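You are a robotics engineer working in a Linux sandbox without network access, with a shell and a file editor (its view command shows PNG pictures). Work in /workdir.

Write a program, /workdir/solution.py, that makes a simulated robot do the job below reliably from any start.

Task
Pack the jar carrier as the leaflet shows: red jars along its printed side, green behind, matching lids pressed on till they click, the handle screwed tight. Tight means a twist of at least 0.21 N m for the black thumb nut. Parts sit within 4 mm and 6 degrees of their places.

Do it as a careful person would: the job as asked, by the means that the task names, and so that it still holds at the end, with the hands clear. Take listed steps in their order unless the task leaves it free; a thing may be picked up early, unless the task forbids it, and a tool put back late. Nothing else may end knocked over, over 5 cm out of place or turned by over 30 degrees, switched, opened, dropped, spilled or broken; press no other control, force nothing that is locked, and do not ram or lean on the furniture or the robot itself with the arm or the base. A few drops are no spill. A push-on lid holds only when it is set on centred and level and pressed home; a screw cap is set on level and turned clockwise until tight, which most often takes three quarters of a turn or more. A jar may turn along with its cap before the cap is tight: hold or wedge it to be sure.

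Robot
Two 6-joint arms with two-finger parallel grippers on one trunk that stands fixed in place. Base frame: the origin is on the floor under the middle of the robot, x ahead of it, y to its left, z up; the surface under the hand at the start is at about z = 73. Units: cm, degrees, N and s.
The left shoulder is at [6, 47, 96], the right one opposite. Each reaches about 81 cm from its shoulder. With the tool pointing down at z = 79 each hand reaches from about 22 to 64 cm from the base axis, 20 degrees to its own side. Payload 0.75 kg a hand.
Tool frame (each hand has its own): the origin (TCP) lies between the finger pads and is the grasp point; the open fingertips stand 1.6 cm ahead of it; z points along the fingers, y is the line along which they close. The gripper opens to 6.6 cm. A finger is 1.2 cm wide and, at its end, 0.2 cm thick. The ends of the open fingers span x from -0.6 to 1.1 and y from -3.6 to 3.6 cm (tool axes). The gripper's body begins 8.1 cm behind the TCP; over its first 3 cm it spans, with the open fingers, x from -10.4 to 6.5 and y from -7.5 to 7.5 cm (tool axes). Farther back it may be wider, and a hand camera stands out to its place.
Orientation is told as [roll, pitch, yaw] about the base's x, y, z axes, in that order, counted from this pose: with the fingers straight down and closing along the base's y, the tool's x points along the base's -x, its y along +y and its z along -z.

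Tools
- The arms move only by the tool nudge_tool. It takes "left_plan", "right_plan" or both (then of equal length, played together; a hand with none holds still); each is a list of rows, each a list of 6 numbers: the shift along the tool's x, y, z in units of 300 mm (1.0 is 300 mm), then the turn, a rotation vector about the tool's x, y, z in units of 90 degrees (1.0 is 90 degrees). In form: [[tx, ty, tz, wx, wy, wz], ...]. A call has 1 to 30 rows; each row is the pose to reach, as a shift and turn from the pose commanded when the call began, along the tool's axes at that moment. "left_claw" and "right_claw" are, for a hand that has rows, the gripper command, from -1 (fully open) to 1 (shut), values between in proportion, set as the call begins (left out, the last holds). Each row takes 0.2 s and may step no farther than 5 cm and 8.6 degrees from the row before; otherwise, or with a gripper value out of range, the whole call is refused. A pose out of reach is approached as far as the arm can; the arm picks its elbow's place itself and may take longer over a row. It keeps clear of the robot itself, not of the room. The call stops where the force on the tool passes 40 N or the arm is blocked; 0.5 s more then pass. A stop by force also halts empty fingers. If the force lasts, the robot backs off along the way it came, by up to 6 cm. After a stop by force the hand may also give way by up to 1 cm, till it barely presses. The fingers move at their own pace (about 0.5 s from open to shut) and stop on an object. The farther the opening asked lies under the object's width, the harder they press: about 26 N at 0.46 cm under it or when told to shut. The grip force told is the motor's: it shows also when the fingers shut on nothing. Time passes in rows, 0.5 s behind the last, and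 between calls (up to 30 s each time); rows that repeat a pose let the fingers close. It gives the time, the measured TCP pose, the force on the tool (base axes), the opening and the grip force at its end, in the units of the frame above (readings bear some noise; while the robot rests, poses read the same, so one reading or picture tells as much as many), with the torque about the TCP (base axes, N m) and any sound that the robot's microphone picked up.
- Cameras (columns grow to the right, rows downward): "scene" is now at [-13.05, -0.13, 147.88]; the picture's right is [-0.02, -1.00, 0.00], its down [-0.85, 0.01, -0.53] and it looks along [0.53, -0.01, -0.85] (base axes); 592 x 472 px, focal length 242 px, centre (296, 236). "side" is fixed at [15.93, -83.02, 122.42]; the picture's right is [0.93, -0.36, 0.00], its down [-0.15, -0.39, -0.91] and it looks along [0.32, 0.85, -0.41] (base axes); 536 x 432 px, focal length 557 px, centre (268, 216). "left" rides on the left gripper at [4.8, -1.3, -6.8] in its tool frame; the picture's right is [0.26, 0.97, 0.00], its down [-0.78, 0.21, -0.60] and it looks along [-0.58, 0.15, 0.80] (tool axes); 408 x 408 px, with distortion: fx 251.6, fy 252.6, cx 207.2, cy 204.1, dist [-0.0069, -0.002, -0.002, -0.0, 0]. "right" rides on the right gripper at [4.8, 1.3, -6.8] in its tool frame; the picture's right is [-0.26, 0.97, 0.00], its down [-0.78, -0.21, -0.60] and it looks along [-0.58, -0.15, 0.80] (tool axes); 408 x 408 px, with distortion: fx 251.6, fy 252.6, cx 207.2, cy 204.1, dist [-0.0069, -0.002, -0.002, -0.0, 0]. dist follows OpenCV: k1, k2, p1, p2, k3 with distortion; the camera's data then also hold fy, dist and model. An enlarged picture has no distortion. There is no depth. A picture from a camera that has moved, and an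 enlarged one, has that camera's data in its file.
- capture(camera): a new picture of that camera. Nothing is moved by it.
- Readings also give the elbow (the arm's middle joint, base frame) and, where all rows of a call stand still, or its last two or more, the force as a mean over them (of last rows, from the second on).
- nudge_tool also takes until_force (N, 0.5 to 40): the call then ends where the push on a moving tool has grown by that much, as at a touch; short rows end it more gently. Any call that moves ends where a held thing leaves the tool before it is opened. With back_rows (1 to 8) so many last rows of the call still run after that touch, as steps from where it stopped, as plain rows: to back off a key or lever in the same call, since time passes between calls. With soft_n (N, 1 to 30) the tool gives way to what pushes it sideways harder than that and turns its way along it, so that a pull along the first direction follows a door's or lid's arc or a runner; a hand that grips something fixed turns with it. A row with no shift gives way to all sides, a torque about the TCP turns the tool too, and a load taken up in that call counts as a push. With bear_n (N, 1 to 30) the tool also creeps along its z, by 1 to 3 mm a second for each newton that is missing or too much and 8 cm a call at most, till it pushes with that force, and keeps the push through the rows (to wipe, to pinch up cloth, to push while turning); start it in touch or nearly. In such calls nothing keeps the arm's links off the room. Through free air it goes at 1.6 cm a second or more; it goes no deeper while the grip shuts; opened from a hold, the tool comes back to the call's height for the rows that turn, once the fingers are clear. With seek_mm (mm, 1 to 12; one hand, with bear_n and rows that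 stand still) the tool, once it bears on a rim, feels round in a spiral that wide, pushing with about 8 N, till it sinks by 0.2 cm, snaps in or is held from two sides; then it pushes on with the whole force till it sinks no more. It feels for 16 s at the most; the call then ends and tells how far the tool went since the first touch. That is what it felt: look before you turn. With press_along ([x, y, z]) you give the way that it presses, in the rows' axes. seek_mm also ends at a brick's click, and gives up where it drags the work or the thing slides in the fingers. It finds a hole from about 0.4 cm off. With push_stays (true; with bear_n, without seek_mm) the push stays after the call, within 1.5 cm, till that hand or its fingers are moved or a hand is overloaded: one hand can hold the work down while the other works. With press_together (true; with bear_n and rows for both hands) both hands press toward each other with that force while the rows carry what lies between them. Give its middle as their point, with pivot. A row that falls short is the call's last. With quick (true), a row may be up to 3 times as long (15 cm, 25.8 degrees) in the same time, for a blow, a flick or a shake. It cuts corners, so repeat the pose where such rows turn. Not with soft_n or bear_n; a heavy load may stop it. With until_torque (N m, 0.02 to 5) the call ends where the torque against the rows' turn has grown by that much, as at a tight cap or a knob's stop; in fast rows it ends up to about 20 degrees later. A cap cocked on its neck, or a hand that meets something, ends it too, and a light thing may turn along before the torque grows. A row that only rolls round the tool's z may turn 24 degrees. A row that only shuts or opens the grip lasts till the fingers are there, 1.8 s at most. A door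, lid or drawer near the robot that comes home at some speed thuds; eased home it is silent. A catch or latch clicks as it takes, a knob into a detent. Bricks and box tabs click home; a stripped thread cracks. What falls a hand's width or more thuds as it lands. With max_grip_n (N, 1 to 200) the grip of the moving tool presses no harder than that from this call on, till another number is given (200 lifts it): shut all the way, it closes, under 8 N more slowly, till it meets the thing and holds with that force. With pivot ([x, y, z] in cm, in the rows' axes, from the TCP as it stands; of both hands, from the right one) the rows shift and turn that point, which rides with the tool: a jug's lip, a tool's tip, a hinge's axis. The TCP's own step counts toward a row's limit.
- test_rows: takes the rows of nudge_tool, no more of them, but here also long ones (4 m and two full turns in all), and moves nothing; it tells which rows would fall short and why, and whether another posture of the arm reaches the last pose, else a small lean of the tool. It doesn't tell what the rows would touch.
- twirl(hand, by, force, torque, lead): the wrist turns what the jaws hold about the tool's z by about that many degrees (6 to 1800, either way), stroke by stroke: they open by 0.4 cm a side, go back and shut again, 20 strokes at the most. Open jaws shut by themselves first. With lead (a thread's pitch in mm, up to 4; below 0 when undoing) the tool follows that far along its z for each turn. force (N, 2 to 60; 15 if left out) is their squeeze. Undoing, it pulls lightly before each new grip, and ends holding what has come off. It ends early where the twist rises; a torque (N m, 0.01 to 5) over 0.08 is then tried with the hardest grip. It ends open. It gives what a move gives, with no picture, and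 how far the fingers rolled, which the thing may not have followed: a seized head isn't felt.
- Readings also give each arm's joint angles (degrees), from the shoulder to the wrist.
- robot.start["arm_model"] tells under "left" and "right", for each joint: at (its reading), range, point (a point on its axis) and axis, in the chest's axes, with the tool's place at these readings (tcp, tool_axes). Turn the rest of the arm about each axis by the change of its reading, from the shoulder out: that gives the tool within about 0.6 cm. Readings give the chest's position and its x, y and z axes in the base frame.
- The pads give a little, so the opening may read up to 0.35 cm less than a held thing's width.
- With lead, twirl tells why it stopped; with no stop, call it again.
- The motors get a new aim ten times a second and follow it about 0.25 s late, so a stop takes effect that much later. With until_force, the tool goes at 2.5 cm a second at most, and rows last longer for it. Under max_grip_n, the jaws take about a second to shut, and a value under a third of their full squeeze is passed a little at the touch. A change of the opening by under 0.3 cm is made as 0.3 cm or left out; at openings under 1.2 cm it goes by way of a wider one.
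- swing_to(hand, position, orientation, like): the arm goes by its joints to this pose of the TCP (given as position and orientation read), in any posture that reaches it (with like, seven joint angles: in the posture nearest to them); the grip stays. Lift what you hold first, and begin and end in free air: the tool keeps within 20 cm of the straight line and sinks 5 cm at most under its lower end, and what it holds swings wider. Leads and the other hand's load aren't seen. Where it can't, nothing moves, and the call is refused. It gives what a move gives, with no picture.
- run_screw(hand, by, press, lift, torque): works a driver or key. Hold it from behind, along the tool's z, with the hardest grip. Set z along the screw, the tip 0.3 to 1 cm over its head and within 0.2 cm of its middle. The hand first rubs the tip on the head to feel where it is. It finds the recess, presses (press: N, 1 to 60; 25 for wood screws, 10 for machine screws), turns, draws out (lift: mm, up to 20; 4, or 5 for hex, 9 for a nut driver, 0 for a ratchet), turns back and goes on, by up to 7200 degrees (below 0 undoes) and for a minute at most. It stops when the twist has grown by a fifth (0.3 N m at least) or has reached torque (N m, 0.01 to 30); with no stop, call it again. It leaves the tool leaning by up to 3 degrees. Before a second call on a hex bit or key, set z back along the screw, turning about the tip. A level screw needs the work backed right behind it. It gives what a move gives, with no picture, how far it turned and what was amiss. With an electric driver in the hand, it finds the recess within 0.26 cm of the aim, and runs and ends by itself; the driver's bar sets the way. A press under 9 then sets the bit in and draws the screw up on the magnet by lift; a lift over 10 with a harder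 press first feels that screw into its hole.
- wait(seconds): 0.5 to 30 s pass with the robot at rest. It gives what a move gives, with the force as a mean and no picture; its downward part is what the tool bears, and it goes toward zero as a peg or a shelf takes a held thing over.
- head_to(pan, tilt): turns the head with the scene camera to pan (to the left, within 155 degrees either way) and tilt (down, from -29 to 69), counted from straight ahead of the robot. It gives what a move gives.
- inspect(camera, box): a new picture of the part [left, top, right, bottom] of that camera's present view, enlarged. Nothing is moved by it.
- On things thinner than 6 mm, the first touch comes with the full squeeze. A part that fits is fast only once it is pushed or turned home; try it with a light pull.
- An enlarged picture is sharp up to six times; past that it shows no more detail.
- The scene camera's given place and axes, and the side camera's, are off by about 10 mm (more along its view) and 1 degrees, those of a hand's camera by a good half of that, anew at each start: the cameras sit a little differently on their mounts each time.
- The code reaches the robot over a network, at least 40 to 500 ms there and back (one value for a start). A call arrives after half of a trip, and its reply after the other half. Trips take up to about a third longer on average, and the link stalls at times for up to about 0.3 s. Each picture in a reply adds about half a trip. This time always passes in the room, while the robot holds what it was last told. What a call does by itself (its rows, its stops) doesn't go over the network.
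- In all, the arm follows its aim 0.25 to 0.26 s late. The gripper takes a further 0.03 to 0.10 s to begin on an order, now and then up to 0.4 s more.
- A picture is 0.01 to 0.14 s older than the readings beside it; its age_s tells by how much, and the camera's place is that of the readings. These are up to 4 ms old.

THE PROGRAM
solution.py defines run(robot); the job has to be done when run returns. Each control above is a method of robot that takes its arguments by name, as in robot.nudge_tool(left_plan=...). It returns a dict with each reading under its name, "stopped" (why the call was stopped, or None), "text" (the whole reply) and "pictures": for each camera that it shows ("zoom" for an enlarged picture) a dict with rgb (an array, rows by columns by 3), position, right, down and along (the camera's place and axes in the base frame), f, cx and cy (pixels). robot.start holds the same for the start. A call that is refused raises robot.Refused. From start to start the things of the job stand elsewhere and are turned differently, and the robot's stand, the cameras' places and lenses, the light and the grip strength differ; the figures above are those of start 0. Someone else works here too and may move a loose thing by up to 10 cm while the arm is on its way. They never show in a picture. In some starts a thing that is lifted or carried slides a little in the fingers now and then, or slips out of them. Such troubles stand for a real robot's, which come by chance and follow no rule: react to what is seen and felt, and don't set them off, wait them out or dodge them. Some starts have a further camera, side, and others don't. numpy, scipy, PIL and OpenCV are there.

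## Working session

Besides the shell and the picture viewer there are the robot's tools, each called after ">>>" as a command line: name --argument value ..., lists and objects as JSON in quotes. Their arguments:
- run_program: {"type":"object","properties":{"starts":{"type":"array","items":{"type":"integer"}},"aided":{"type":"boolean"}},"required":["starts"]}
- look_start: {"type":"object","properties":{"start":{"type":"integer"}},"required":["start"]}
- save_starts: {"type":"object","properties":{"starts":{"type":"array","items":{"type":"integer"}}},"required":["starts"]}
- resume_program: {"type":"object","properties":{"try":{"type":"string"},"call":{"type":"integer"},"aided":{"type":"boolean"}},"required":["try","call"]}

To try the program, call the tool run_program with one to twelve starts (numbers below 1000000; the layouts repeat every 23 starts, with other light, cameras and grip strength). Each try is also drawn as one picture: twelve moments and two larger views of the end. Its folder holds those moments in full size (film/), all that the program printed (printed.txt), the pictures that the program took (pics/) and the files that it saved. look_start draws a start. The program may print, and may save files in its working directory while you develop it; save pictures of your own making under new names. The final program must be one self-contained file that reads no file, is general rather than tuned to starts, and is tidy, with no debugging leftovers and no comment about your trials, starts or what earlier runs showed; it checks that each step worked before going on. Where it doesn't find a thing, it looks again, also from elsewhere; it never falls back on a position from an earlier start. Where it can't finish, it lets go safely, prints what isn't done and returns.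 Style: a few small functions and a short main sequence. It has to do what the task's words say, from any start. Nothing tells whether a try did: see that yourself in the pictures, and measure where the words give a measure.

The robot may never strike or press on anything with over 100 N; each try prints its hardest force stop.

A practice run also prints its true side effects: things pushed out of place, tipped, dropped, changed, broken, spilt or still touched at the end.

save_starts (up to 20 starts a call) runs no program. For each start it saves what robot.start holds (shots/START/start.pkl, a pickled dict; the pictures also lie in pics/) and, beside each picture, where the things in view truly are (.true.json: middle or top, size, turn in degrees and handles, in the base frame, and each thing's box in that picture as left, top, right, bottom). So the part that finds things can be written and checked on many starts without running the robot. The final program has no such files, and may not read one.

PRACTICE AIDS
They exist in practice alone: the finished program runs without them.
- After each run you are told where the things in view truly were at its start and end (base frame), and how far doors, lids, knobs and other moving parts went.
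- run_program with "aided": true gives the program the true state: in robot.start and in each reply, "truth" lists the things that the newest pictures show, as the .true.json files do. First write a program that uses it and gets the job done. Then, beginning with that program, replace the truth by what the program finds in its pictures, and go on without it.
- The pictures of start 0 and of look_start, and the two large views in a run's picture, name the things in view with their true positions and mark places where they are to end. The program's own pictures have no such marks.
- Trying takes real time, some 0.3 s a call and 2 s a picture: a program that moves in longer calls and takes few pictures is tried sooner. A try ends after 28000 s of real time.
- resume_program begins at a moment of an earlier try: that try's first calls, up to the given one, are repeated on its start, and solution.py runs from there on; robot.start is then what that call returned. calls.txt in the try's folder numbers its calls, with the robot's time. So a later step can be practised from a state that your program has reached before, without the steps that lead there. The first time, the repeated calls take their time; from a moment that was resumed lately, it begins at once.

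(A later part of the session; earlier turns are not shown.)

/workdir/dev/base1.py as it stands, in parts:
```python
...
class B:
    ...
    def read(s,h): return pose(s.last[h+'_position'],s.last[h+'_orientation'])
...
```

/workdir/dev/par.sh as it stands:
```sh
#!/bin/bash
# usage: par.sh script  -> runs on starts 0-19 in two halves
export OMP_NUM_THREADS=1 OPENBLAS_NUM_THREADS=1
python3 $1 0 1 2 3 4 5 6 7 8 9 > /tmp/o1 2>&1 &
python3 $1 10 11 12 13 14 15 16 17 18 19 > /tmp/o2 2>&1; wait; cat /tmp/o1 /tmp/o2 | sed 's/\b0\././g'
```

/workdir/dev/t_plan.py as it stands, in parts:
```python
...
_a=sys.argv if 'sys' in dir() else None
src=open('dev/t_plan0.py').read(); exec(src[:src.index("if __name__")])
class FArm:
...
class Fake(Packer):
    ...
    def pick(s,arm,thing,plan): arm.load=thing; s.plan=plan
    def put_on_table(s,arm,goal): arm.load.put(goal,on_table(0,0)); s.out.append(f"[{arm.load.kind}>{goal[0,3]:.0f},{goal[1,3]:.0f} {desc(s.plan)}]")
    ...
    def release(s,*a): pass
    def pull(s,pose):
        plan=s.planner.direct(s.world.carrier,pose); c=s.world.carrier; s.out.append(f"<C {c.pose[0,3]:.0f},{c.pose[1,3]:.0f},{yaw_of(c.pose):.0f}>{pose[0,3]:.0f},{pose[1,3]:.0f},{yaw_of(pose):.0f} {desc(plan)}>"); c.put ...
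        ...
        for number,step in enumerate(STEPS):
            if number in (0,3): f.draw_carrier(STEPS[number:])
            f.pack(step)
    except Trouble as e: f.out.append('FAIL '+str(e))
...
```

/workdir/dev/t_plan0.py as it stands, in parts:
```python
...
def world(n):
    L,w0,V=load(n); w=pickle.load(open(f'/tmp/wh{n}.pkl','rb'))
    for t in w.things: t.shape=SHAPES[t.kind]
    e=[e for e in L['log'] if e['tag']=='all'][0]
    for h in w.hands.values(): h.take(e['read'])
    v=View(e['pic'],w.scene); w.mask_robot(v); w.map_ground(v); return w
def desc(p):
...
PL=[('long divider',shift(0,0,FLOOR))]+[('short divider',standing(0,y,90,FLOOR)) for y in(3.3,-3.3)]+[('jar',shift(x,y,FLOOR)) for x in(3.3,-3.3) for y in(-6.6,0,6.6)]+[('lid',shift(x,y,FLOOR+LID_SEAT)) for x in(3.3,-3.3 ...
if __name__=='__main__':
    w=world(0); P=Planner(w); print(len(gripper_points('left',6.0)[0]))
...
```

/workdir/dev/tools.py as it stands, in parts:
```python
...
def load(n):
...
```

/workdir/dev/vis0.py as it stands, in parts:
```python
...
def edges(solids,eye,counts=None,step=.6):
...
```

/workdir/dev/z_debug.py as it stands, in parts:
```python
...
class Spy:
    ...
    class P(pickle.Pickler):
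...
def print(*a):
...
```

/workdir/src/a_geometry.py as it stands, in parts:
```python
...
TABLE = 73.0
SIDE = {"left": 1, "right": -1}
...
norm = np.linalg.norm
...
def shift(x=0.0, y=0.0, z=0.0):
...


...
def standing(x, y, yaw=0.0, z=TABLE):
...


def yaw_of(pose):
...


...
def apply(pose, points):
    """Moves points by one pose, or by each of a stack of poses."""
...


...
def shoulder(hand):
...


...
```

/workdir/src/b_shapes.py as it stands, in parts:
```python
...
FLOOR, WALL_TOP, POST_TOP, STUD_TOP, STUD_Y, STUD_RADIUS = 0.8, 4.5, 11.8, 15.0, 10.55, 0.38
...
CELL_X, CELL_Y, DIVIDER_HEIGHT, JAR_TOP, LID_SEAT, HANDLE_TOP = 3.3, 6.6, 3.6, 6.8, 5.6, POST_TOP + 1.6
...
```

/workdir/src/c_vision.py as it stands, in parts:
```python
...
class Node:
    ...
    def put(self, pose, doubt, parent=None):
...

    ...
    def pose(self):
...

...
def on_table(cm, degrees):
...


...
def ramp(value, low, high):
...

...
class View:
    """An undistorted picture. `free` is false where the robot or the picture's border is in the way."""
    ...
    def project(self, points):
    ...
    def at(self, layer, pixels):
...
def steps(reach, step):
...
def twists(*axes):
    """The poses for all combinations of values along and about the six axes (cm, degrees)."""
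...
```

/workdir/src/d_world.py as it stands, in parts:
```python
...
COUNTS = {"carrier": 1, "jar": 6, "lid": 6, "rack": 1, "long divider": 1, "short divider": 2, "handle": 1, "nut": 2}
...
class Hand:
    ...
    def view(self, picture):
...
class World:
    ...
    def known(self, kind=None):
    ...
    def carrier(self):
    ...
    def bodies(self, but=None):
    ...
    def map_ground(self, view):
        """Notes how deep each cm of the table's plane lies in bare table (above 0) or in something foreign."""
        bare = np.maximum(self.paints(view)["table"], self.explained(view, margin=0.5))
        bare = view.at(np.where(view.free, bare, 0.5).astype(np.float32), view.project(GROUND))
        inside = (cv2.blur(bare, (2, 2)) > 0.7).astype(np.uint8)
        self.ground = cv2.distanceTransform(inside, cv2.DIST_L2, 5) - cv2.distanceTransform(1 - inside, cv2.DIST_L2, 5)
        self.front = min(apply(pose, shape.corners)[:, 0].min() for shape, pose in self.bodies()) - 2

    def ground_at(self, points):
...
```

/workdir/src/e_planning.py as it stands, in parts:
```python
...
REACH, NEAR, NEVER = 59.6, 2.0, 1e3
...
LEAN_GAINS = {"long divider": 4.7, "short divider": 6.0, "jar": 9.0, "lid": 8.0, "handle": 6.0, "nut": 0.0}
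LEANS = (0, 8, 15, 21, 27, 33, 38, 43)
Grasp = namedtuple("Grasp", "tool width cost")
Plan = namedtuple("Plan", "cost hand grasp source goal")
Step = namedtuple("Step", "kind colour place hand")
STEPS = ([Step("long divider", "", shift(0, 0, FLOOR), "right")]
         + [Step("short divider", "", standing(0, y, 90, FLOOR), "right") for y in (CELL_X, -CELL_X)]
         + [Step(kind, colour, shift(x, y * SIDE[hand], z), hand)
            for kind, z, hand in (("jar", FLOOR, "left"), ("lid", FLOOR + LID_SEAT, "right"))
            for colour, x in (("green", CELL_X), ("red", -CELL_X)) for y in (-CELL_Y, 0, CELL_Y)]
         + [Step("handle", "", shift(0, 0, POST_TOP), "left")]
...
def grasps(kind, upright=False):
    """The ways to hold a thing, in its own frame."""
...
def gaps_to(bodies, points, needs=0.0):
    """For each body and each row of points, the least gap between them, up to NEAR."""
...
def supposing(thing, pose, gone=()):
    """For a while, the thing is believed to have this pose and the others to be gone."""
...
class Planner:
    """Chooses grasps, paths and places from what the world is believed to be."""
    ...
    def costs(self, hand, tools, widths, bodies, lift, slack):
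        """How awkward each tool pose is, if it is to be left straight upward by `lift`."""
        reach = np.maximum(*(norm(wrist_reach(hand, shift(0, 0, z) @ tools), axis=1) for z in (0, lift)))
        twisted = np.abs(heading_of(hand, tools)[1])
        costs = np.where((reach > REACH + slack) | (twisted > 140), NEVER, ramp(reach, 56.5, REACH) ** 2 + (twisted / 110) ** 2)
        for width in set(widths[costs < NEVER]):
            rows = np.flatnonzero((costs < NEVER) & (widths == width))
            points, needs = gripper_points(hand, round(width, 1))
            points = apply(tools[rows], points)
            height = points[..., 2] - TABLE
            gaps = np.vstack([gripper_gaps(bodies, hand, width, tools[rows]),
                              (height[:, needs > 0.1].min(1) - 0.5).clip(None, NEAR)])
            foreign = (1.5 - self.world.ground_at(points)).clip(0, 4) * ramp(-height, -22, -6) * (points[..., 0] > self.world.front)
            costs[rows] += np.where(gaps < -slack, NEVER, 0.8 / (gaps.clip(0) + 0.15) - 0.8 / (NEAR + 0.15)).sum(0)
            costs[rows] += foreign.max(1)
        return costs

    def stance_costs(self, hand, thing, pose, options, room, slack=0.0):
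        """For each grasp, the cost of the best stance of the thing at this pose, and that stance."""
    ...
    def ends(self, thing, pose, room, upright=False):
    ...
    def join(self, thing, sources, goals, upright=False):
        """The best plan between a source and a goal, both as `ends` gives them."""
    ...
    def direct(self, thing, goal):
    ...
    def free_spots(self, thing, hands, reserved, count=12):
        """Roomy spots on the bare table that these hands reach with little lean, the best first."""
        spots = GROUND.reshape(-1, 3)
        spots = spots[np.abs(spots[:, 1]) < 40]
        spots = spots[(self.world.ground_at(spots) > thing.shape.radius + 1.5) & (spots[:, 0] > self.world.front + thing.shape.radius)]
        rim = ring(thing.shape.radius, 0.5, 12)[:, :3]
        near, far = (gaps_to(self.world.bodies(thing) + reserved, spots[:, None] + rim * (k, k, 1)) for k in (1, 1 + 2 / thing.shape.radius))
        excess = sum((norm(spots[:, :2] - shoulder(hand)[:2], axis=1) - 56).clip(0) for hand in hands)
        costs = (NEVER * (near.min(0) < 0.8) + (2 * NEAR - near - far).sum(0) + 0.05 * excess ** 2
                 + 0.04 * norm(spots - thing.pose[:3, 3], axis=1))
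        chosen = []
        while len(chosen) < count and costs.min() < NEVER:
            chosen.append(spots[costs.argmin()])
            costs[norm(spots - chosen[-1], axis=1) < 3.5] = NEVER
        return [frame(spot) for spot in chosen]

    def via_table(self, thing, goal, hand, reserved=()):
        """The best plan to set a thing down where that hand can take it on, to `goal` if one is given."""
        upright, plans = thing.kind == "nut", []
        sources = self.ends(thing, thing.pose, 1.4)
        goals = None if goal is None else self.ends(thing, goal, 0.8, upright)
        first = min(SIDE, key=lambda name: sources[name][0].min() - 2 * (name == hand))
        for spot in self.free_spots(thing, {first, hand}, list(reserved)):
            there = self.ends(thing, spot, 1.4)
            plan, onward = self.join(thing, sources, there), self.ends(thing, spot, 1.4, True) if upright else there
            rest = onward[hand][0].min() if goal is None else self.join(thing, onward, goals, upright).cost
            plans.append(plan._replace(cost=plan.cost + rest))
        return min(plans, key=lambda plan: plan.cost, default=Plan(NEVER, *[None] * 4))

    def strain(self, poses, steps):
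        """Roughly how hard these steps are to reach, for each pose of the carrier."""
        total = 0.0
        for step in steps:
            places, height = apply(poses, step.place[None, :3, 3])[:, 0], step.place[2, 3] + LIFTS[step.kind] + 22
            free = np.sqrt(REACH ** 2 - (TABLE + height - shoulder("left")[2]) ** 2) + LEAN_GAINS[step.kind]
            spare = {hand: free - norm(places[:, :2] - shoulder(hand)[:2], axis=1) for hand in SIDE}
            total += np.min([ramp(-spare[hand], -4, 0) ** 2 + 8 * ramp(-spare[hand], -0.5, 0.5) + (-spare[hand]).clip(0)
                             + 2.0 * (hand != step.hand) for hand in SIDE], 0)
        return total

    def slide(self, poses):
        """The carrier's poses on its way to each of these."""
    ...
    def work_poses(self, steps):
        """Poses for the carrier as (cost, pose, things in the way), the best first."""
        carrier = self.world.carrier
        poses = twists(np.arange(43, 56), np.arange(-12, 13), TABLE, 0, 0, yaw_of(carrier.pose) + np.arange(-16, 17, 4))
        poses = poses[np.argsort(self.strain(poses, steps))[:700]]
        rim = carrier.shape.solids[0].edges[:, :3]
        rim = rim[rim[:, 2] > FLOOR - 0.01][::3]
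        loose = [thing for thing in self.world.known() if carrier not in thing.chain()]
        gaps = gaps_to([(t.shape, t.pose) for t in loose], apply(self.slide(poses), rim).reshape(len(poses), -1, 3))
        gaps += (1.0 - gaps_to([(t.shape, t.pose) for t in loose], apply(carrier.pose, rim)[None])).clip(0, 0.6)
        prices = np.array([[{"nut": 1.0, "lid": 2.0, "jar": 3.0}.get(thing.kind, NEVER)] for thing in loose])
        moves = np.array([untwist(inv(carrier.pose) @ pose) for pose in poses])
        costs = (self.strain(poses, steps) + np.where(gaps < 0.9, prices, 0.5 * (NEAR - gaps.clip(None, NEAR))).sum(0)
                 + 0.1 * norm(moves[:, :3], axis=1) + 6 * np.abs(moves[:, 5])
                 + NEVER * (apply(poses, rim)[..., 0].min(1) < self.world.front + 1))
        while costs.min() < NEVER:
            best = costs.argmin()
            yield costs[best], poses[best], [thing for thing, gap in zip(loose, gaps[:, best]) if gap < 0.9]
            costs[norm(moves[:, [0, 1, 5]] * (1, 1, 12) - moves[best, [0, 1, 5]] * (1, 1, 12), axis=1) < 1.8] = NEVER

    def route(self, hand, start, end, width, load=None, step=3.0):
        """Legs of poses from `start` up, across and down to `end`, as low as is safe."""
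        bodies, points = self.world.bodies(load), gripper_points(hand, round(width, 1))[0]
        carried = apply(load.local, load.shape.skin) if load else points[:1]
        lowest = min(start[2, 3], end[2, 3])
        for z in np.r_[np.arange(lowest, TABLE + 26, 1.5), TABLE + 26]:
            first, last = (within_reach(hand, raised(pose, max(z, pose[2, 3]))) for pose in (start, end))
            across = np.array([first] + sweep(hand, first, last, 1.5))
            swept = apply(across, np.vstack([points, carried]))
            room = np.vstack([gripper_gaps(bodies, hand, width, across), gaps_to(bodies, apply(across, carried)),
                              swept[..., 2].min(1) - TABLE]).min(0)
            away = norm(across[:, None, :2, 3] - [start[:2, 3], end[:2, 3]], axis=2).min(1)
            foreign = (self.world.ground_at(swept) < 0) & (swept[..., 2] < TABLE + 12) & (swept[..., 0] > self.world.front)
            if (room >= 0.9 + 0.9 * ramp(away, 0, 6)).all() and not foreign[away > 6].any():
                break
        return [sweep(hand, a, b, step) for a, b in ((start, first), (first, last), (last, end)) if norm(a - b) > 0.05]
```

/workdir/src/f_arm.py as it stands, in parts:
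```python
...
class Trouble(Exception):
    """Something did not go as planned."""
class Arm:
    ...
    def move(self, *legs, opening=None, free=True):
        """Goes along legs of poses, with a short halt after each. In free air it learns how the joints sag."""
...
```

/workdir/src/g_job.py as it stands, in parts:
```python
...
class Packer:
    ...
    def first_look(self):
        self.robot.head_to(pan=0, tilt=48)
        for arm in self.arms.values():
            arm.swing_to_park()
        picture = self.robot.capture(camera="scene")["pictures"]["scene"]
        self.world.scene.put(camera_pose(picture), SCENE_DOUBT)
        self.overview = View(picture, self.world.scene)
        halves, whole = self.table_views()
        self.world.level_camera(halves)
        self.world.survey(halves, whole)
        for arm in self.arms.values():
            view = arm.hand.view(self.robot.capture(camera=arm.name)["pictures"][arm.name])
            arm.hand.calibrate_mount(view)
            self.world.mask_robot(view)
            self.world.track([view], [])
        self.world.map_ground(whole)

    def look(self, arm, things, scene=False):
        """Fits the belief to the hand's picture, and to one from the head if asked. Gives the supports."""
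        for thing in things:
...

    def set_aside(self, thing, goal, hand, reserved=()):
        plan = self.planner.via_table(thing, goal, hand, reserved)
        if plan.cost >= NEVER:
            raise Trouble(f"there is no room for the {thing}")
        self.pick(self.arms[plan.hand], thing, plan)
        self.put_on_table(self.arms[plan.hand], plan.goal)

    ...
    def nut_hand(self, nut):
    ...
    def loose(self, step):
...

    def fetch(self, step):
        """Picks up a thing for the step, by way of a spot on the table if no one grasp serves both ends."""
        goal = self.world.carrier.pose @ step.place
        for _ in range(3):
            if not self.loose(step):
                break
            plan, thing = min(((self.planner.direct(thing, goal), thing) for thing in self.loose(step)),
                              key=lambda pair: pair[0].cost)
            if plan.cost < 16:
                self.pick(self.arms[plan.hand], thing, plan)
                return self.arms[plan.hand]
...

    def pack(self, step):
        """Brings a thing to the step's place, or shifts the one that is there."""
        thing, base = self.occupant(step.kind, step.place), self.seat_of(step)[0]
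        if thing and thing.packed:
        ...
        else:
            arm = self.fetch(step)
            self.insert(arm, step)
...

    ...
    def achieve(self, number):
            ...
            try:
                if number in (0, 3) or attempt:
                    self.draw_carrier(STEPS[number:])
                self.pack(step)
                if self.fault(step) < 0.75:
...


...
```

View /tmp/a.png

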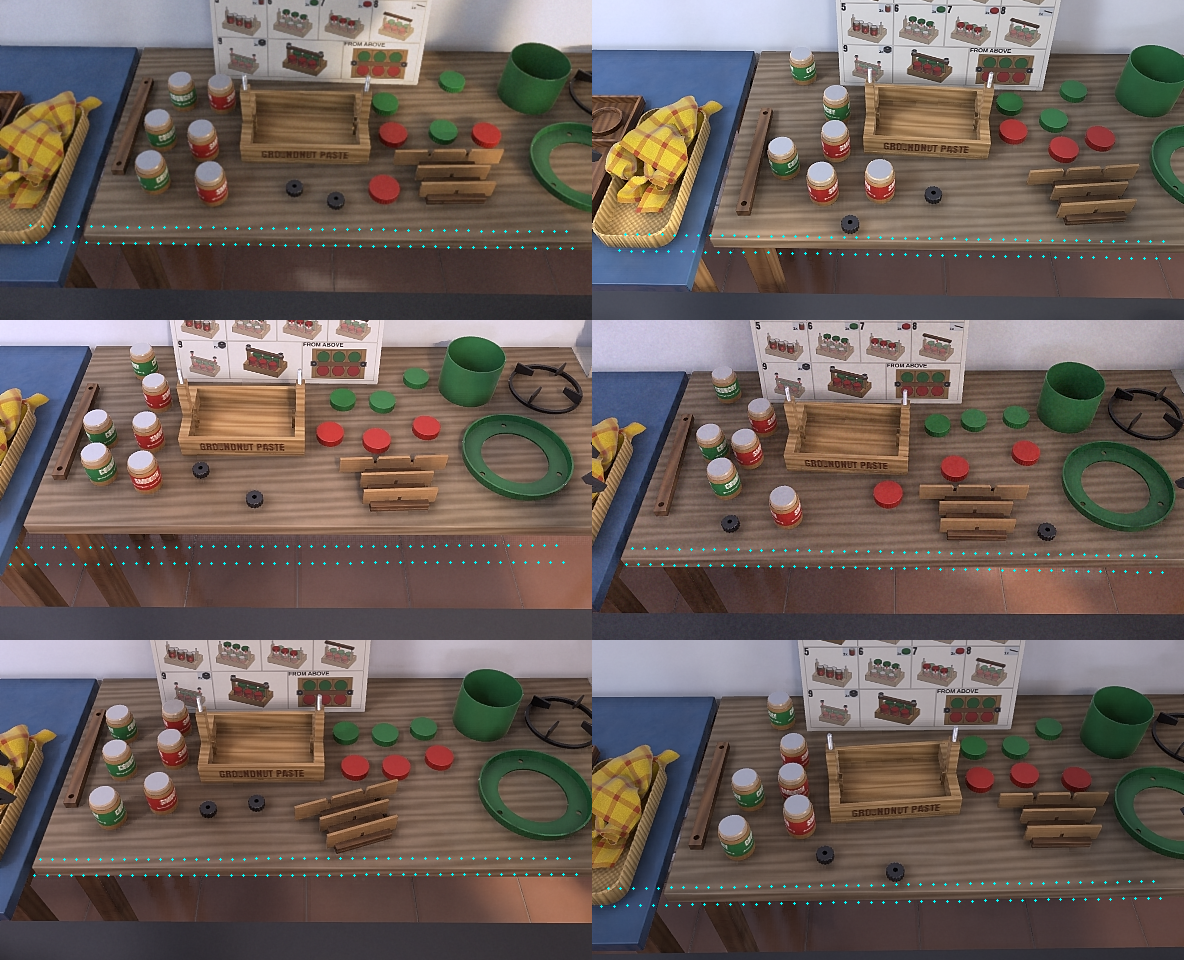

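```bash
cd /workdir && cat > /tmp/t2.py <<'E'
src=open('dev/t_plan0.py').read(); exec(src[:src.index("if __name__")])
w=world(0); w.ground[:]=9; P=Planner(w); c=w.carrier
things={k:w.known(k) for k in COUNTS}
for t in w.things: t.lost=t is not c
def costs(pose):
    c.put(pose,on_table(0,0)); out=[]; used={k:0 for k in COUNTS}
    for t in w.things: t.lost=t is not c
    for k,s in enumerate(STEPS):
        t=things[s.kind][used[s.kind]]; used[s.kind]+=1; t.put(pose@s.place,on_table(0,0)); t.lost=False
        if k in (0,1,2,3,4,5,8,9,10,11,14,15,16,17):
            g=grasps(s.kind,s.kind=='nut'); e=P.stance_costs(s.hand,t,pose@s.place,g,0.8)[0]+[x.cost for x in g]; out.append(min(99,e.min()))
    return out
yaw=float(sys.argv[1])
for x in (40,42,44):
    for y in (-4,-2,0,2,4): print(x,y,yaw,' '.join(f'{v:2.0f}' for v in costs(standing(x,y,yaw))),flush=True)
E
export OMP_NUM_THREADS=1 OPENBLAS_NUM_THREADS=1; (python3 /tmp/t2.py 0 > /tmp/o1; python3 /tmp/t2.py 16 > /tmp/o3) & (python3 /tmp/t2.py 8 > /tmp/o2; python3 /tmp/t2.py -8 > /tmp/o4); wait; paste /tmp/o4 /tmp/o1 | column -t -s$'\t'; paste /tmp/o2 /tmp/o3 | column -t -s$'\t'
```

```text
bash: column: command not found
bash: column: command not found
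```

```bash
paste /tmp/o4 /tmp/o1; paste /tmp/o2 /tmp/o3
```

```text
40 -4 -8.0  2  3  3  4  3 99  3  2  1  2  2  3  1  1	40 -4 0.0  2  3  3  4  3  4  4  2  1  2  2  2  1  1
40 -2 -8.0  2  3  3  4  3  4  3  3  1  2  3  2  1  1	40 -2 0.0  2  3  3  4  3  4  4  3  1  2  2  2  1  1
40 0 -8.0  2  3  3  4  3  3  3  3  2  2  3  2  1  1	40 0 0.0  2  3  3  4  3  3  4  3  2  2  2  2  1  1
40 2 -8.0  3  4  3  3  3  3  3  4  2  2  3  2  1  1	40 2 0.0  3  4  3  3  2  3  4  4  2  2  2  2  1  1
40 4 -8.0  3  8  3  3  2  3  3  4  2  2  3  2  1  1	40 4 0.0  3  5  3  3  2  3  4  4  2  3  2  1  1  1
42 -4 -8.0  2  3  3  5  3 99  3  3  1  2  2  3  1  1	42 -4 0.0  2  3  3  5  3 99  4  3  1  2  2  3  1  1
42 -2 -8.0  2  3  3  4  3 99  3  3  2  2  2  3  1  1	42 -2 0.0  2  3  3  4  3  4  4  3  2  2  2  2  1  1
42 0 -8.0  2  4  3  4  3  4  3  3  2  2  3  2  1  1	42 0 0.0  3  3  3  4  3  4  4  4  2  2  2  2  1  1
42 2 -8.0  3  5  3  4  3  3  3  4  2  2  3  2  1  1	42 2 0.0  3  4  3  4  3  3  4  4  2  3  2  2  1  1
42 4 -8.0  3 99  3  3  3  3  3  5  2  3  3  2  1  1	42 4 0.0  4  5  3  3  2  3  4  5  2  3  2  2  1  1
44 -4 -8.0  2  3  3  5  4 99  4  3  1  2  2  3  1  1	44 -4 0.0  2  3  3  5  4 99  4  3  2  2  2  3  1  1
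44 -2 -8.0  2  4  3  5  3 99  3  3  2  2  2  3  1  1	44 -2 0.0  3  3  3  5  3 99  4  4  2  2  2  3  1  1
44 0 -8.0  3  4  3  4  3 99  3  4  2  2  2  3  1  1	44 0 0.0  3  4  3  4  3  4  4  4  2  3  2  2  1  1
44 2 -8.0  3  6  3  4  3  4  3  5  2  3  2  2  1  1	44 2 0.0  3  4  3  4  3  4  4  5  2  3  2  2  1  1
44 4 -8.0  4 99  3  4  3  3  3  6  3  3  3  2  1  1	44 4 0.0  4  6  3  3  3  3  3  6  3  4  2  2  1  1
40 -4 8.0  2  3  3  4  3  4  4  3  1  2  2  2  1  1	40 -4 16.0  2  3  3  4  3  4  4  3  1  2  2  2  1  1
40 -2 8.0  2  3  3  4  3  4  4  3  1  2  2  2  1  1	40 -2 16.0  2  3  3  4  3  4  4  3  1  2  2  2  1  1
40 0 8.0  2  3  3  3  3  4  4  3  2  2  2  2  1  1	40 0 16.0  3  3  3  3  2  4  4  3  2  2  2  2  1  1
40 2 8.0  3  3  3  3  2  4  4  4  2  2  2  2  1  1	40 2 16.0  3  3  3  3  2  4  4  4  2  3  2  2  1  1
40 4 8.0  3  4  3  3  2  4  4  4  2  3  2  1  1  1	40 4 16.0  4  3  3  3  2  4  4  4  2  3  2  1  1  1
42 -4 8.0  2  3  3  5  3  4  4  3  1  2  2  3  1  1	42 -4 16.0  2  3  3  5  3  4  4  3  1  2  2  2  1  1
42 -2 8.0  2  3  3  4  3  4  4  3  2  2  2  2  1  1	42 -2 16.0  2  3  3  4  3  4  4  3  2  2  2  2  1  1
42 0 8.0  3  3  3  4  3  4  4  4  2  2  2  2  1  1	42 0 16.0  3  3  3  4  3  4  4  4  2  3  2  2  1  1
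42 2 8.0  3  3  3  3  3  4  4  4  2  3  2  2  1  1	42 2 16.0  4  3  3  3  2  4  4  4  2  3  2  2  1  1
42 4 8.0  4  4  3  3  2  4  4  5  2  3  2  2  1  1	42 4 16.0  4  3  3  3  2  4  4  5  3  4  2  2  1  1
44 -4 8.0  2  3  3  5  3 99  4  3  2  2  2  3  1  1	44 -4 16.0  2  3  3  5  3 99  4  3  2  2  2  3  1  1
44 -2 8.0  3  3  3  5  3  4  4  4  2  2  2  2  1  1	44 -2 16.0  3  3  3  5  3  4  4  4  2  3  2  2  1  1
44 0 8.0  3  3  3  4  3  4  4  4  2  3  2  2  1  1	44 0 16.0  4  3  3  4  3  4  4  4  2  3  2  2  1  1
44 2 8.0  4  4  3  4  3  4  4  5  2  3  2  2  1  1	44 2 16.0  4  3  3  4  3  4  4  5  2  4  2  2  1  1
44 4 8.0  5  4  3  3  3  3  4  6  3  4  2  2  1  1	44 4 16.0  6  4  3  3  2  4  4  6  3  7  2  2  1 99
```

```bash
cd /workdir && cat > /tmp/t.py <<'E'
src=open('dev/t_plan0.py').read(); exec(src[:src.index("if __name__")])
for n in range(20):
    w=world(n); r=w.known('rack')[0].pose; c=w.carrier.pose
    L,w0,V=load(n); e=[e for e in L['log'] if e['tag']=='all'][0]; v=View(e['pic'],w.scene)
    xs=np.arange(25,44,0.25); ys=np.arange(-30,25,0.5); best=[]
    for slope in np.arange(-0.12,0.121,0.01):
        pts=np.stack(np.broadcast_arrays(xs[:,None]+slope*ys,ys,TABLE),-1); px=v.project(pts).astype(np.float32)
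        prof=np.median(cv2.remap(v.image,px,None,cv2.INTER_LINEAR,borderMode=cv2.BORDER_REPLICATE),1)
        d=prof[3:]-prof[:-3]; best.append((norm(d,axis=1).max(),slope,d))
    s,slope,d=max(best,key=lambda b:b[0]); g=norm(d,axis=1); pk=[i for i in range(1,len(g)-1) if g[i]>=g[i-1] and g[i]>g[i+1]]; pk=sorted(sorted(pk,key=lambda i:-g[i])[:4])
    print(n,'rack',r[:2,3].round(0),round(yaw_of(r)),'car',c[:2,3].round(0),'rim',round(w.front+2,1),'slope',round(slope,2),*[f"{xs[i]+.37:.1f}:{d[i].mean():.2f}/{d[i,0]-d[i,1]:.2f}" for i in pk])
E
python3 /tmp/t.py | sed 's/\b0\././g'
```

```text
0 rack [ 43. -27.] 2 car [54. -1.] rim 36.3 slope -.04 29.4:.14/-.03 30.9:.32/-.04 35.4:-.14/.01 37.4:-.14/.04
1 rack [ 39. -24.] 4 car [57.  3.] rim 33.5 slope .01 30.4:.12/-.03 31.4:.25/-.03 38.4:-.11/.02 42.1:-.08/.04
2 rack [ 40. -29.] -1 car [55.  .] rim 33.7 slope -.01 30.1:.24/-.01 31.1:.28/-.04 39.6:-.08/-.03 43.1:-.09/.01
3 rack [ 41. -33.] 5 car [57. -6.] rim 33.3 slope -.0 31.1:.23/-.03 32.1:.31/-.04 38.9:-.09/.02 43.1:.11/-.06
4 rack [ 40. -29.] 18 car [49. -.] rim 33.1 slope -.04 30.6:.26/-.04 35.4:-.13/.01 39.6:-.10/.01 41.1:-.15/.01
5 rack [ 45. -19.] 2 car [59.  8.] rim 39.9 slope .01 35.1:.25/.02 36.6:.22/-.05 40.9:-.09/.01 41.9:.06/-.00
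6 rack [ 44. -31.] 12 car [53. -1.] rim 35.9 slope -.05 29.9:.19/.02 31.1:.33/-.03 35.6:-.13/.00 41.6:-.11/-.01
7 rack [ 42. -27.] 26 car [57. -3.] rim 34.7 slope -.04 29.1:-.13/-.02 30.4:-.13/.00 31.1:.29/-.04 37.9:-.13/-.00
8 rack [ 43. -35.] -8 car [53. -5.] rim 36.4 slope -.0 30.1:.22/-.01 31.1:.33/-.05 33.1:-.06/.00 42.6:-.06/-.02
9 rack [ 39. -23.] -8 car [52.  5.] rim 33.1 slope -.01 30.9:.23/-.04 35.1:-.09/.01 37.6:-.09/-.02 42.4:-.11/.02
10 rack [ 41. -28.] -1 car [54. -2.] rim 32.9 slope -.05 30.9:.33/-.05 32.6:.11/-.01 39.6:-.16/.01 43.1:-.14/.01
11 rack [ 40. -14.] 1 car [57.  9.] rim 35.2 slope -.02 31.4:.24/-.04 35.6:-.10/.02 38.9:.10/-.02 39.6:-.09/.07
12 rack [ 41. -21.] -16 car [52.  4.] rim 34.6 slope -.07 30.9:.24/-.05 35.9:-.12/.02 38.1:-.11/.02 40.1:-.14/.02
13 rack [ 41. -15.] 21 car [52. 11.] rim 34.9 slope -.02 31.4:.26/-.03 36.1:-.09/.01 38.4:-.10/.02 40.6:-.09/-.05
14 rack [ 44. -25.] -4 car [58. -1.] rim 33.8 slope -.0 30.1:.27/.01 31.4:.27/-.05 38.1:-.09/.01 41.9:.08/-.00
15 rack [40. -9.] 18 car [56.  8.] rim 34.0 slope -.07 30.9:.28/-.03 33.1:.11/-.02 34.9:.12/-.00 40.4:-.11/.01
16 rack [ 41. -24.] -17 car [51. -1.] rim 32.8 slope -.05 31.4:.31/-.02 37.1:.12/-.02 38.1:-.10/-.00 42.1:-.12/.03
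17 rack [ 45. -30.] 0 car [53. -2.] rim 33.2 slope -.04 30.1:.10/-.01 31.4:.31/-.05 36.1:-.12/.01 41.9:-.11/-.04
18 rack [ 43. -30.] -17 car [57.  .] rim 36.4 slope -.05 30.6:.15/-.01 31.9:.32/-.05 36.6:-.14/.01 42.6:-.13/-.01
19 rack [ 40. -29.] 31 car [53. -1.] rim 33.8 slope -.0 30.1:.40/-.05 31.4:.22/-.03 38.4:-.15/.05 39.6:-.09/.02
```

```bash
cd /workdir && python3 - <<'E'
def sub(path, old, new, count=1):
    s=open(path).read(); assert old in s, (path, old); open(path,'w').write(s.replace(old,new,count))
W='src/d_world.py'; P='src/e_planning.py'; J='src/g_job.py'
sub(W,'''        self.front = min(apply(pose, shape.corners)[:, 0].min() for shape, pose in self.bodies()) - 2
''','''
    def find_front(self, view):
        """Finds the table's front edge, as the clearest line across the picture in front of all things."""
        nearest = min(apply(pose, shape.corners)[:, 0].min() for shape, pose in self.bodies())
        xs, ys, lines = np.arange(25, max(nearest, 28), 0.25), np.arange(-30, 25, 0.5), []
        for slope in steps(0.12, 0.01):
            points = np.stack(np.broadcast_arrays(xs[:, None] + slope * ys, ys, TABLE), -1)
            shades = np.median(view.at(view.image, view.project(points)), 1)
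            lines += [(norm(change), x, slope) for change, x in zip(shades[3:] - shades[:-3], xs)]
        _, x, slope = max(lines)
        self.front = min(x + 1.8, nearest), slope

    def inboard(self, points):
        """How far the points lie behind the table's front edge."""
        return points[..., 0] - self.front[0] - self.front[1] * points[..., 1]
''')
sub(P,'(points[..., 0] > self.world.front)','(self.world.inboard(points) > 2)')
sub(P,'''        spots = spots[(self.world.ground_at(spots) > thing.shape.radius + 1.5) & (spots[:, 0] > self.world.front + thing.shape.radius)]''',
'''        spots = spots[np.minimum(self.world.ground_at(spots), self.world.inboard(spots) + 1) > thing.shape.radius + 1.5]''')
sub(P,'(apply(poses, rim)[..., 0].min(1) < self.world.front + 1))','(self.world.inboard(apply(poses, rim)).min(1) < 0.5))')
sub(P,'(swept[..., 0] > self.world.front)','(self.world.inboard(swept) > 2)')
sub(P,'''            free = np.sqrt(REACH ** 2 - (TABLE + height - shoulder("left")[2]) ** 2) + LEAN_GAINS[step.kind]
            spare = {hand: free - norm(places[:, :2] - shoulder(hand)[:2], axis=1) for hand in SIDE}
            total += np.min([ramp(-spare[hand], -4, 0) ** 2 + 8 * ramp(-spare[hand], -0.5, 0.5) + (-spare[hand]).clip(0)
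                             + 2.0 * (hand != step.hand) for hand in SIDE], 0)
''','''            upright, costs = np.sqrt(REACH ** 2 - (TABLE + height - shoulder("left")[2]) ** 2), []
            for hand, side in SIDE.items():
                behind_stud = step.place[0, 3] > 0 and step.place[1, 3] * side > CELL_X
                gain = (CRAMPED_GAINS if behind_stud else LEAN_GAINS)[step.kind]
                short = norm(places[:, :2] - shoulder(hand)[:2], axis=1) - upright - gain
                costs.append(ramp(short, -3, 0) ** 2 + 8 * ramp(short, -0.8, 0.2) + short.clip(0) + 2.0 * (hand != step.hand))
            total += np.min(costs, 0)
''')
sub(P,'''LEANS = (0,''','''CRAMPED_GAINS = {"jar": -0.5, "lid": 4.0}
LEANS = (0,''')
sub(P,'''        poses = twists(np.arange(43, 56), np.arange(-12, 13), TABLE, 0, 0, yaw_of(carrier.pose) + np.arange(-16, 17, 4))
        poses = poses[np.argsort(self.strain(poses, steps))[:700]]
        rim = carrier.shape.solids[0].edges[:, :3]
        rim = rim[rim[:, 2] > FLOOR - 0.01][::3]
''','''        rim = carrier.shape.solids[0].edges[:, :3]
        rim = rim[rim[:, 2] > FLOOR - 0.01][::3]
        poses = twists(np.arange(40, 53), np.arange(-8, 22), TABLE, 0, 0, yaw_of(carrier.pose) + np.arange(-12, 13, 4))
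        fixed = [(thing.shape, thing.pose) for thing in self.world.known("rack") + self.world.known("handle")]
        poses = poses[(self.world.inboard(apply(poses, rim)).min(1) > 0.5) & (gaps_to(fixed, apply(poses, rim)).min(0) > 0.5)]
        poses = poses[np.argsort(self.strain(poses, steps))[:1200]]
''')
sub(P,'''+ 6 * np.abs(moves[:, 5])
                 + NEVER * (self.world.inboard(apply(poses, rim)).min(1) < 0.5))''','''+ 6 * np.abs(moves[:, 5]))''')
sub(P,'''axis=1) < 1.8] = NEVER''','''axis=1) < 2.5] = NEVER''')
sub(P,'''    def strain(self, poses, steps):''','''    def onward(self, things, goal, hand):
        """The best next move of one of the things toward a goal, as (plan, thing, whether it ends on the table)."""
        moves = [(self.direct(thing, goal), thing, False) for thing in things]
        if things and "divider" not in things[0].kind and min(plan.cost for plan, _, _ in moves) > 7:
            thing = min(things, key=lambda thing: norm(thing.pose[:3, 3] - shoulder(hand)))
            moves.append((self.via_table(thing, goal, hand), thing, True))
        return min(moves, key=lambda move: move[0].cost + 2 * move[2], default=(NO_PLAN, None, False))

    def strain(self, poses, steps):''')
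sub(P,'default=Plan(NEVER, *[None] * 4))','default=NO_PLAN)')
sub(P,'''Step = namedtuple(''','''NO_PLAN = Plan(NEVER, None, None, None, None)
Step = namedtuple(''')
sub(P,'''         + [Step(kind, colour, shift(x, y * SIDE[hand], z), hand)
            for kind, z, hand in (("jar", FLOOR, "left"), ("lid", FLOOR + LID_SEAT, "right"))
''','''         + [Step(kind, colour, shift(x, y, z), hand)
            for kind, z, hand in (("jar", FLOOR, "left"), ("lid", FLOOR + LID_SEAT, "right"))
''')
s=open(J).read()
a=s.index('    def set_aside('); b=s.index('    def pull(')
s=s[:a]+'''    def set_aside(self, thing, plan):
        if plan.cost >= NEVER:
            raise Trouble(f"there is no room for the {thing}")
        self.pick(self.arms[plan.hand], thing, plan)
        self.put_on_table(self.arms[plan.hand], plan.goal)

    def draw_carrier(self, steps, insist=False):
        """Slides the carrier to where these steps are better reached, after clearing its way."""
        carrier, planner = self.world.carrier, self.planner
        now = NEVER if insist else planner.strain(carrier.pose[None], steps)[0]
        for cost, pose, blockers in itertools.islice(planner.work_poses(steps), 40):
            if cost > now - 2:
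                break
            with supposing(carrier, carrier.pose, blockers):
                movable = planner.direct(carrier, pose).cost < NEVER
            with supposing(carrier, pose, blockers):
                ready = movable and self.next_move(steps[0])[0].cost < 16
            if ready:
                reserved = [(carrier.shape, way) for way in planner.slide([pose])[0]]
                for thing in blockers:
                    usual = {"jar": "left", "lid": "right"}.get(thing.kind) or self.nut_hand(thing)
                    self.set_aside(thing, planner.via_table(thing, None, usual, reserved))
                return self.pull(pose)

'''+s[b:]
a=s.index('    def fetch('); b=s.index('    def pack(')
s=s[:a]+'''    def next_move(self, step):
        return self.planner.onward(self.loose(step), self.world.carrier.pose @ step.place, step.hand)

    def fetch(self, steps):
        """Picks up a thing for the first step, by way of the table if no one grasp serves both ends."""
        for _ in range(4):
            plan, thing, via_table = self.next_move(steps[0])
            if thing is None:
                raise Trouble(f"no loose {steps[0].colour} {steps[0].kind} is to be seen")
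            if plan.cost > 30:
                self.draw_carrier(steps, insist=True)
            elif via_table:
                self.set_aside(thing, plan)
            else:
                self.pick(self.arms[plan.hand], thing, plan)
                return self.arms[plan.hand]
        raise Trouble(f"the {thing} can't be brought to its place")

'''+s[b:]
s=s.replace('''    def pack(self, step):
        """Brings a thing to the step's place, or shifts the one that is there."""
''','''    def pack(self, steps):
        """Brings a thing to the first step's place, or shifts the one that is there."""
        step = steps[0]
''').replace('self.fetch(step)','self.fetch(steps)').replace('self.pack(step)','self.pack(STEPS[number:])')
s=s.replace('''        self.world.map_ground(whole)

    def look(''','''        self.world.map_ground(whole)
        self.world.find_front(whole)

    def look(''')
s=s.replace('if number in (0, 3) or attempt:','if number in (0, 1, 3) or attempt:')
open(J,'w').write(s)
sub('dev/t_plan0.py','w.map_ground(v); return w','w.map_ground(v); w.find_front(v); return w')
sub('dev/t_plan.py','''            if number in (0,3): f.draw_carrier(STEPS[number:])
            f.pack(step)''','''            if number in (0,1,3): f.draw_carrier(STEPS[number:])
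            f.pack(STEPS[number:])''')
E
time dev/par.sh dev/t_plan.py
```

```text
0 [lid>60,-29 r0.9/0] [nut>36,-33 r0.0/0] [nut>34,27 l0.5/0] <C 54,-1,-0>41,-1,-0 r3.1/0> r4 r5 r5 l4 l3 l5 l3 l3 l4 r2 r2 r4 r2 r1 r2 l6 l1 r1 22 s
1 [lid>55,-17 r0.7/0] [nut>35,21 l0.4/8] [nut>58,-24 r0.1/0] <C 57,3,-1>41,-1,-1 l3.3/8> r4 r5 r5 l4 l3 [jar>42,26 l5.3/27] l4 l3 l3 l4 r5 r3 r5 r2 r1 r2 l6 l1 r1 22 s
2 [jar>43,26 l0.1/0] [nut>35,28 l1.3/8] [nut>56,-22 r0.2/0] <C 55,0,-6>41,-1,-2 r3.3/8> r4 r5 r5 l4 l3 l4 l3 l3 l4 r3 r2 r4 r2 r1 r2 l6 l1 r1 21 s
3 [jar>37,18 l0.2/0] [nut>55,18 l1.3/0] [nut>37,-21 r0.0/0] <C 57,-6,-3>42,-4,-3 r2.9/0> r4 r5 r5 l5 l3 [jar>57,5 l15.5/38] r10 l3 l3 l4 r2 r2 r3 r2 r1 r2 l6 l1 r3 23 s
4 [jar>39,26 l0.0/0] [nut>48,-24 r0.0/0] <C 49,-0,6>41,-1,6 r2.6/0> r4 r5 r5 l4 l3 [jar>52,21 l4.7/21] l4 l3 l3 l6 r3 r4 r4 r2 r1 r3 l6 l1 r1 20 s
5 [lid>59,-12 r2.5/21] [nut>40,-28 r1.6/21] [nut>40,35 l0.5/0] <C 59,8,-1>46,4,-1 l3.1/0> r7 r14 r5 l4 l3 [jar>50,33 l7.7/38] l4 l3 l3 l4 [lid>64,-24 r8.0/27] r6 r6 r11 r2 r3 r5 l6 l1 r2 18 s
6 [jar>35,27 l0.0/0] [nut>37,-18 r0.0/0] [nut>34,12 l0.3/8] <C 53,-1,-7>42,-1,-7 r2.9/0> r4 r6 r5 l4 l3 l4 l3 l3 l4 r5 r4 r4 r2 r1 r3 l6 [nut>42,23 l2.0/15] l1 r5 22 s
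7 [nut>36,-36 r0.2/0] [nut>34,27 l1.5/8] <C 57,-3,1>41,-1,1 r3.3/8> r4 r5 r5 l4 l3 l4 l3 l3 l4 r4 r2 r3 r2 r1 r3 l6 l1 r1 20 s
8 [nut>35,24 l2.5/0] [nut>36,-21 r0.3/0] <C 53,-5,-2>41,-3,2 r2.5/0> r4 r5 r5 l4 l3 [jar>36,16 l8.8/43] l4 l3 l3 l5 r3 r2 r4 r2 r1 r2 l6 l1 r1 21 s
9 [nut>48,-24 r0.0/0] <C 52,5,0>41,3,0 l2.3/0> r5 r6 r4 l3 l2 l4 l3 l3 l4 r3 r3 r6 r2 r2 r5 l5 l1 r1 16 s
10 [jar>42,17 l0.0/0] <C 54,-2,-2>41,-1,-2 r3.0/0> r4 r5 r5 l4 l3 l4 l3 l3 l4 r2 r3 r5 r2 r1 r3 l6 l4 [nut>51,-21 r4.3/38] r1 21 s
11 [jar>36,36 l0.0/0] [lid>57,-19 r1.6/8] <C 57,9,-2>41,8,-2 l2.6/0> r7 l9 r5 <C 41,8,-2>41,4,-2 l2.4/0> l3 l3 l5 l2 l3 l4 [lid>49,-20 r5.5/21] r2 r3 r5 r2 r2 r4 l5 l1 r1 23 s
12 [nut>59,-26 r0.5/8] [nut>33,19 l0.4/0] <C 52,4,3>41,0,3 l2.5/0> r4 r5 r4 l4 l3 l3 l3 l3 l4 r5 r4 r6 r2 r1 r2 l6 l1 r1 18 s
13 [jar>44,34 l0.0/0] <C 52,11,-0>41,8,-0 l2.3/0> r7 <C 41,8,-0>41,4,4 l2.2/0> r6 r5 l3 l3 l5 l3 l3 l5 r6 r5 r8 r2 r2 r4 l6 l1 FAIL the nut can't be brought to its place 182 s
14 [nut>34,16 l2.0/15] [nut>34,-31 r0.0/0] <C 58,-1,-5>41,-1,-5 r3.5/21> r4 r5 r5 l4 l3 l4 l3 l3 l5 r3 r3 r5 r2 r1 r3 l6 l1 r1 16 s
15 [jar>35,5 l0.0/0] [jar>34,29 l0.6/8] [nut>35,0 l2.5/0] [nut>34,17 l0.0/0] <C 56,8,1>45,18,1 l2.7/0> l6 l4 l4 l3 l3 l4 l2 l3 l4 [nut>36,-20 r0.0/0] [nut>60,32 l0.3/0] <C 45,18,1>42,12,-11 l5.3/0> r8 r6 <C 42,12,-11>42,17,-11 l5.7/0> [lid>36,0 r4.2/27] l2 r7 l7 <C 42,17,-11>42,11,-11 l6.3/0> r9 l5 l1 FAIL the nut can't be brought to its place 184 s
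16 [nut>35,27 l0.4/0] [nut>36,-34 r0.1/0] <C 51,-1,9>42,-1,9 r2.8/8> r4 r5 r4 l4 l3 l4 l3 l3 l5 r3 r2 r5 r2 r1 r2 l6 l1 r1 16 s
17 [nut>36,-19 r0.0/0] [nut>36,16 l0.6/0] <C 53,-2,4>41,-1,4 r2.9/0> r4 r5 r5 l4 l3 [jar>46,23 l7.0/33] l4 l3 l3 l4 r3 r3 r6 r2 r1 r3 l6 l4 r1 20 s
18 [nut>35,14 l0.4/8] [nut>40,-17 r0.1/0] <C 57,0,4>42,-1,4 l3.5/21> r4 r5 r4 l4 l3 [jar>44,24 l4.4/15] l4 l3 l3 l4 r3 r4 r5 r2 r2 r3 l6 l6 [nut>50,-21 r3.5/21] r1 22 s
19 [jar>36,17 l0.0/0] [nut>34,28 l0.7/8] [nut>48,-22 r0.0/0] <C 53,-1,4>40,-1,4 r2.9/0> r4 r5 r5 l4 l3 l6 l3 l3 l4 r4 r3 r5 r2 r1 r3 l6 l1 r1 20 s
real	8m43.146s
user	11m54.212s
sys	0m7.281s
```

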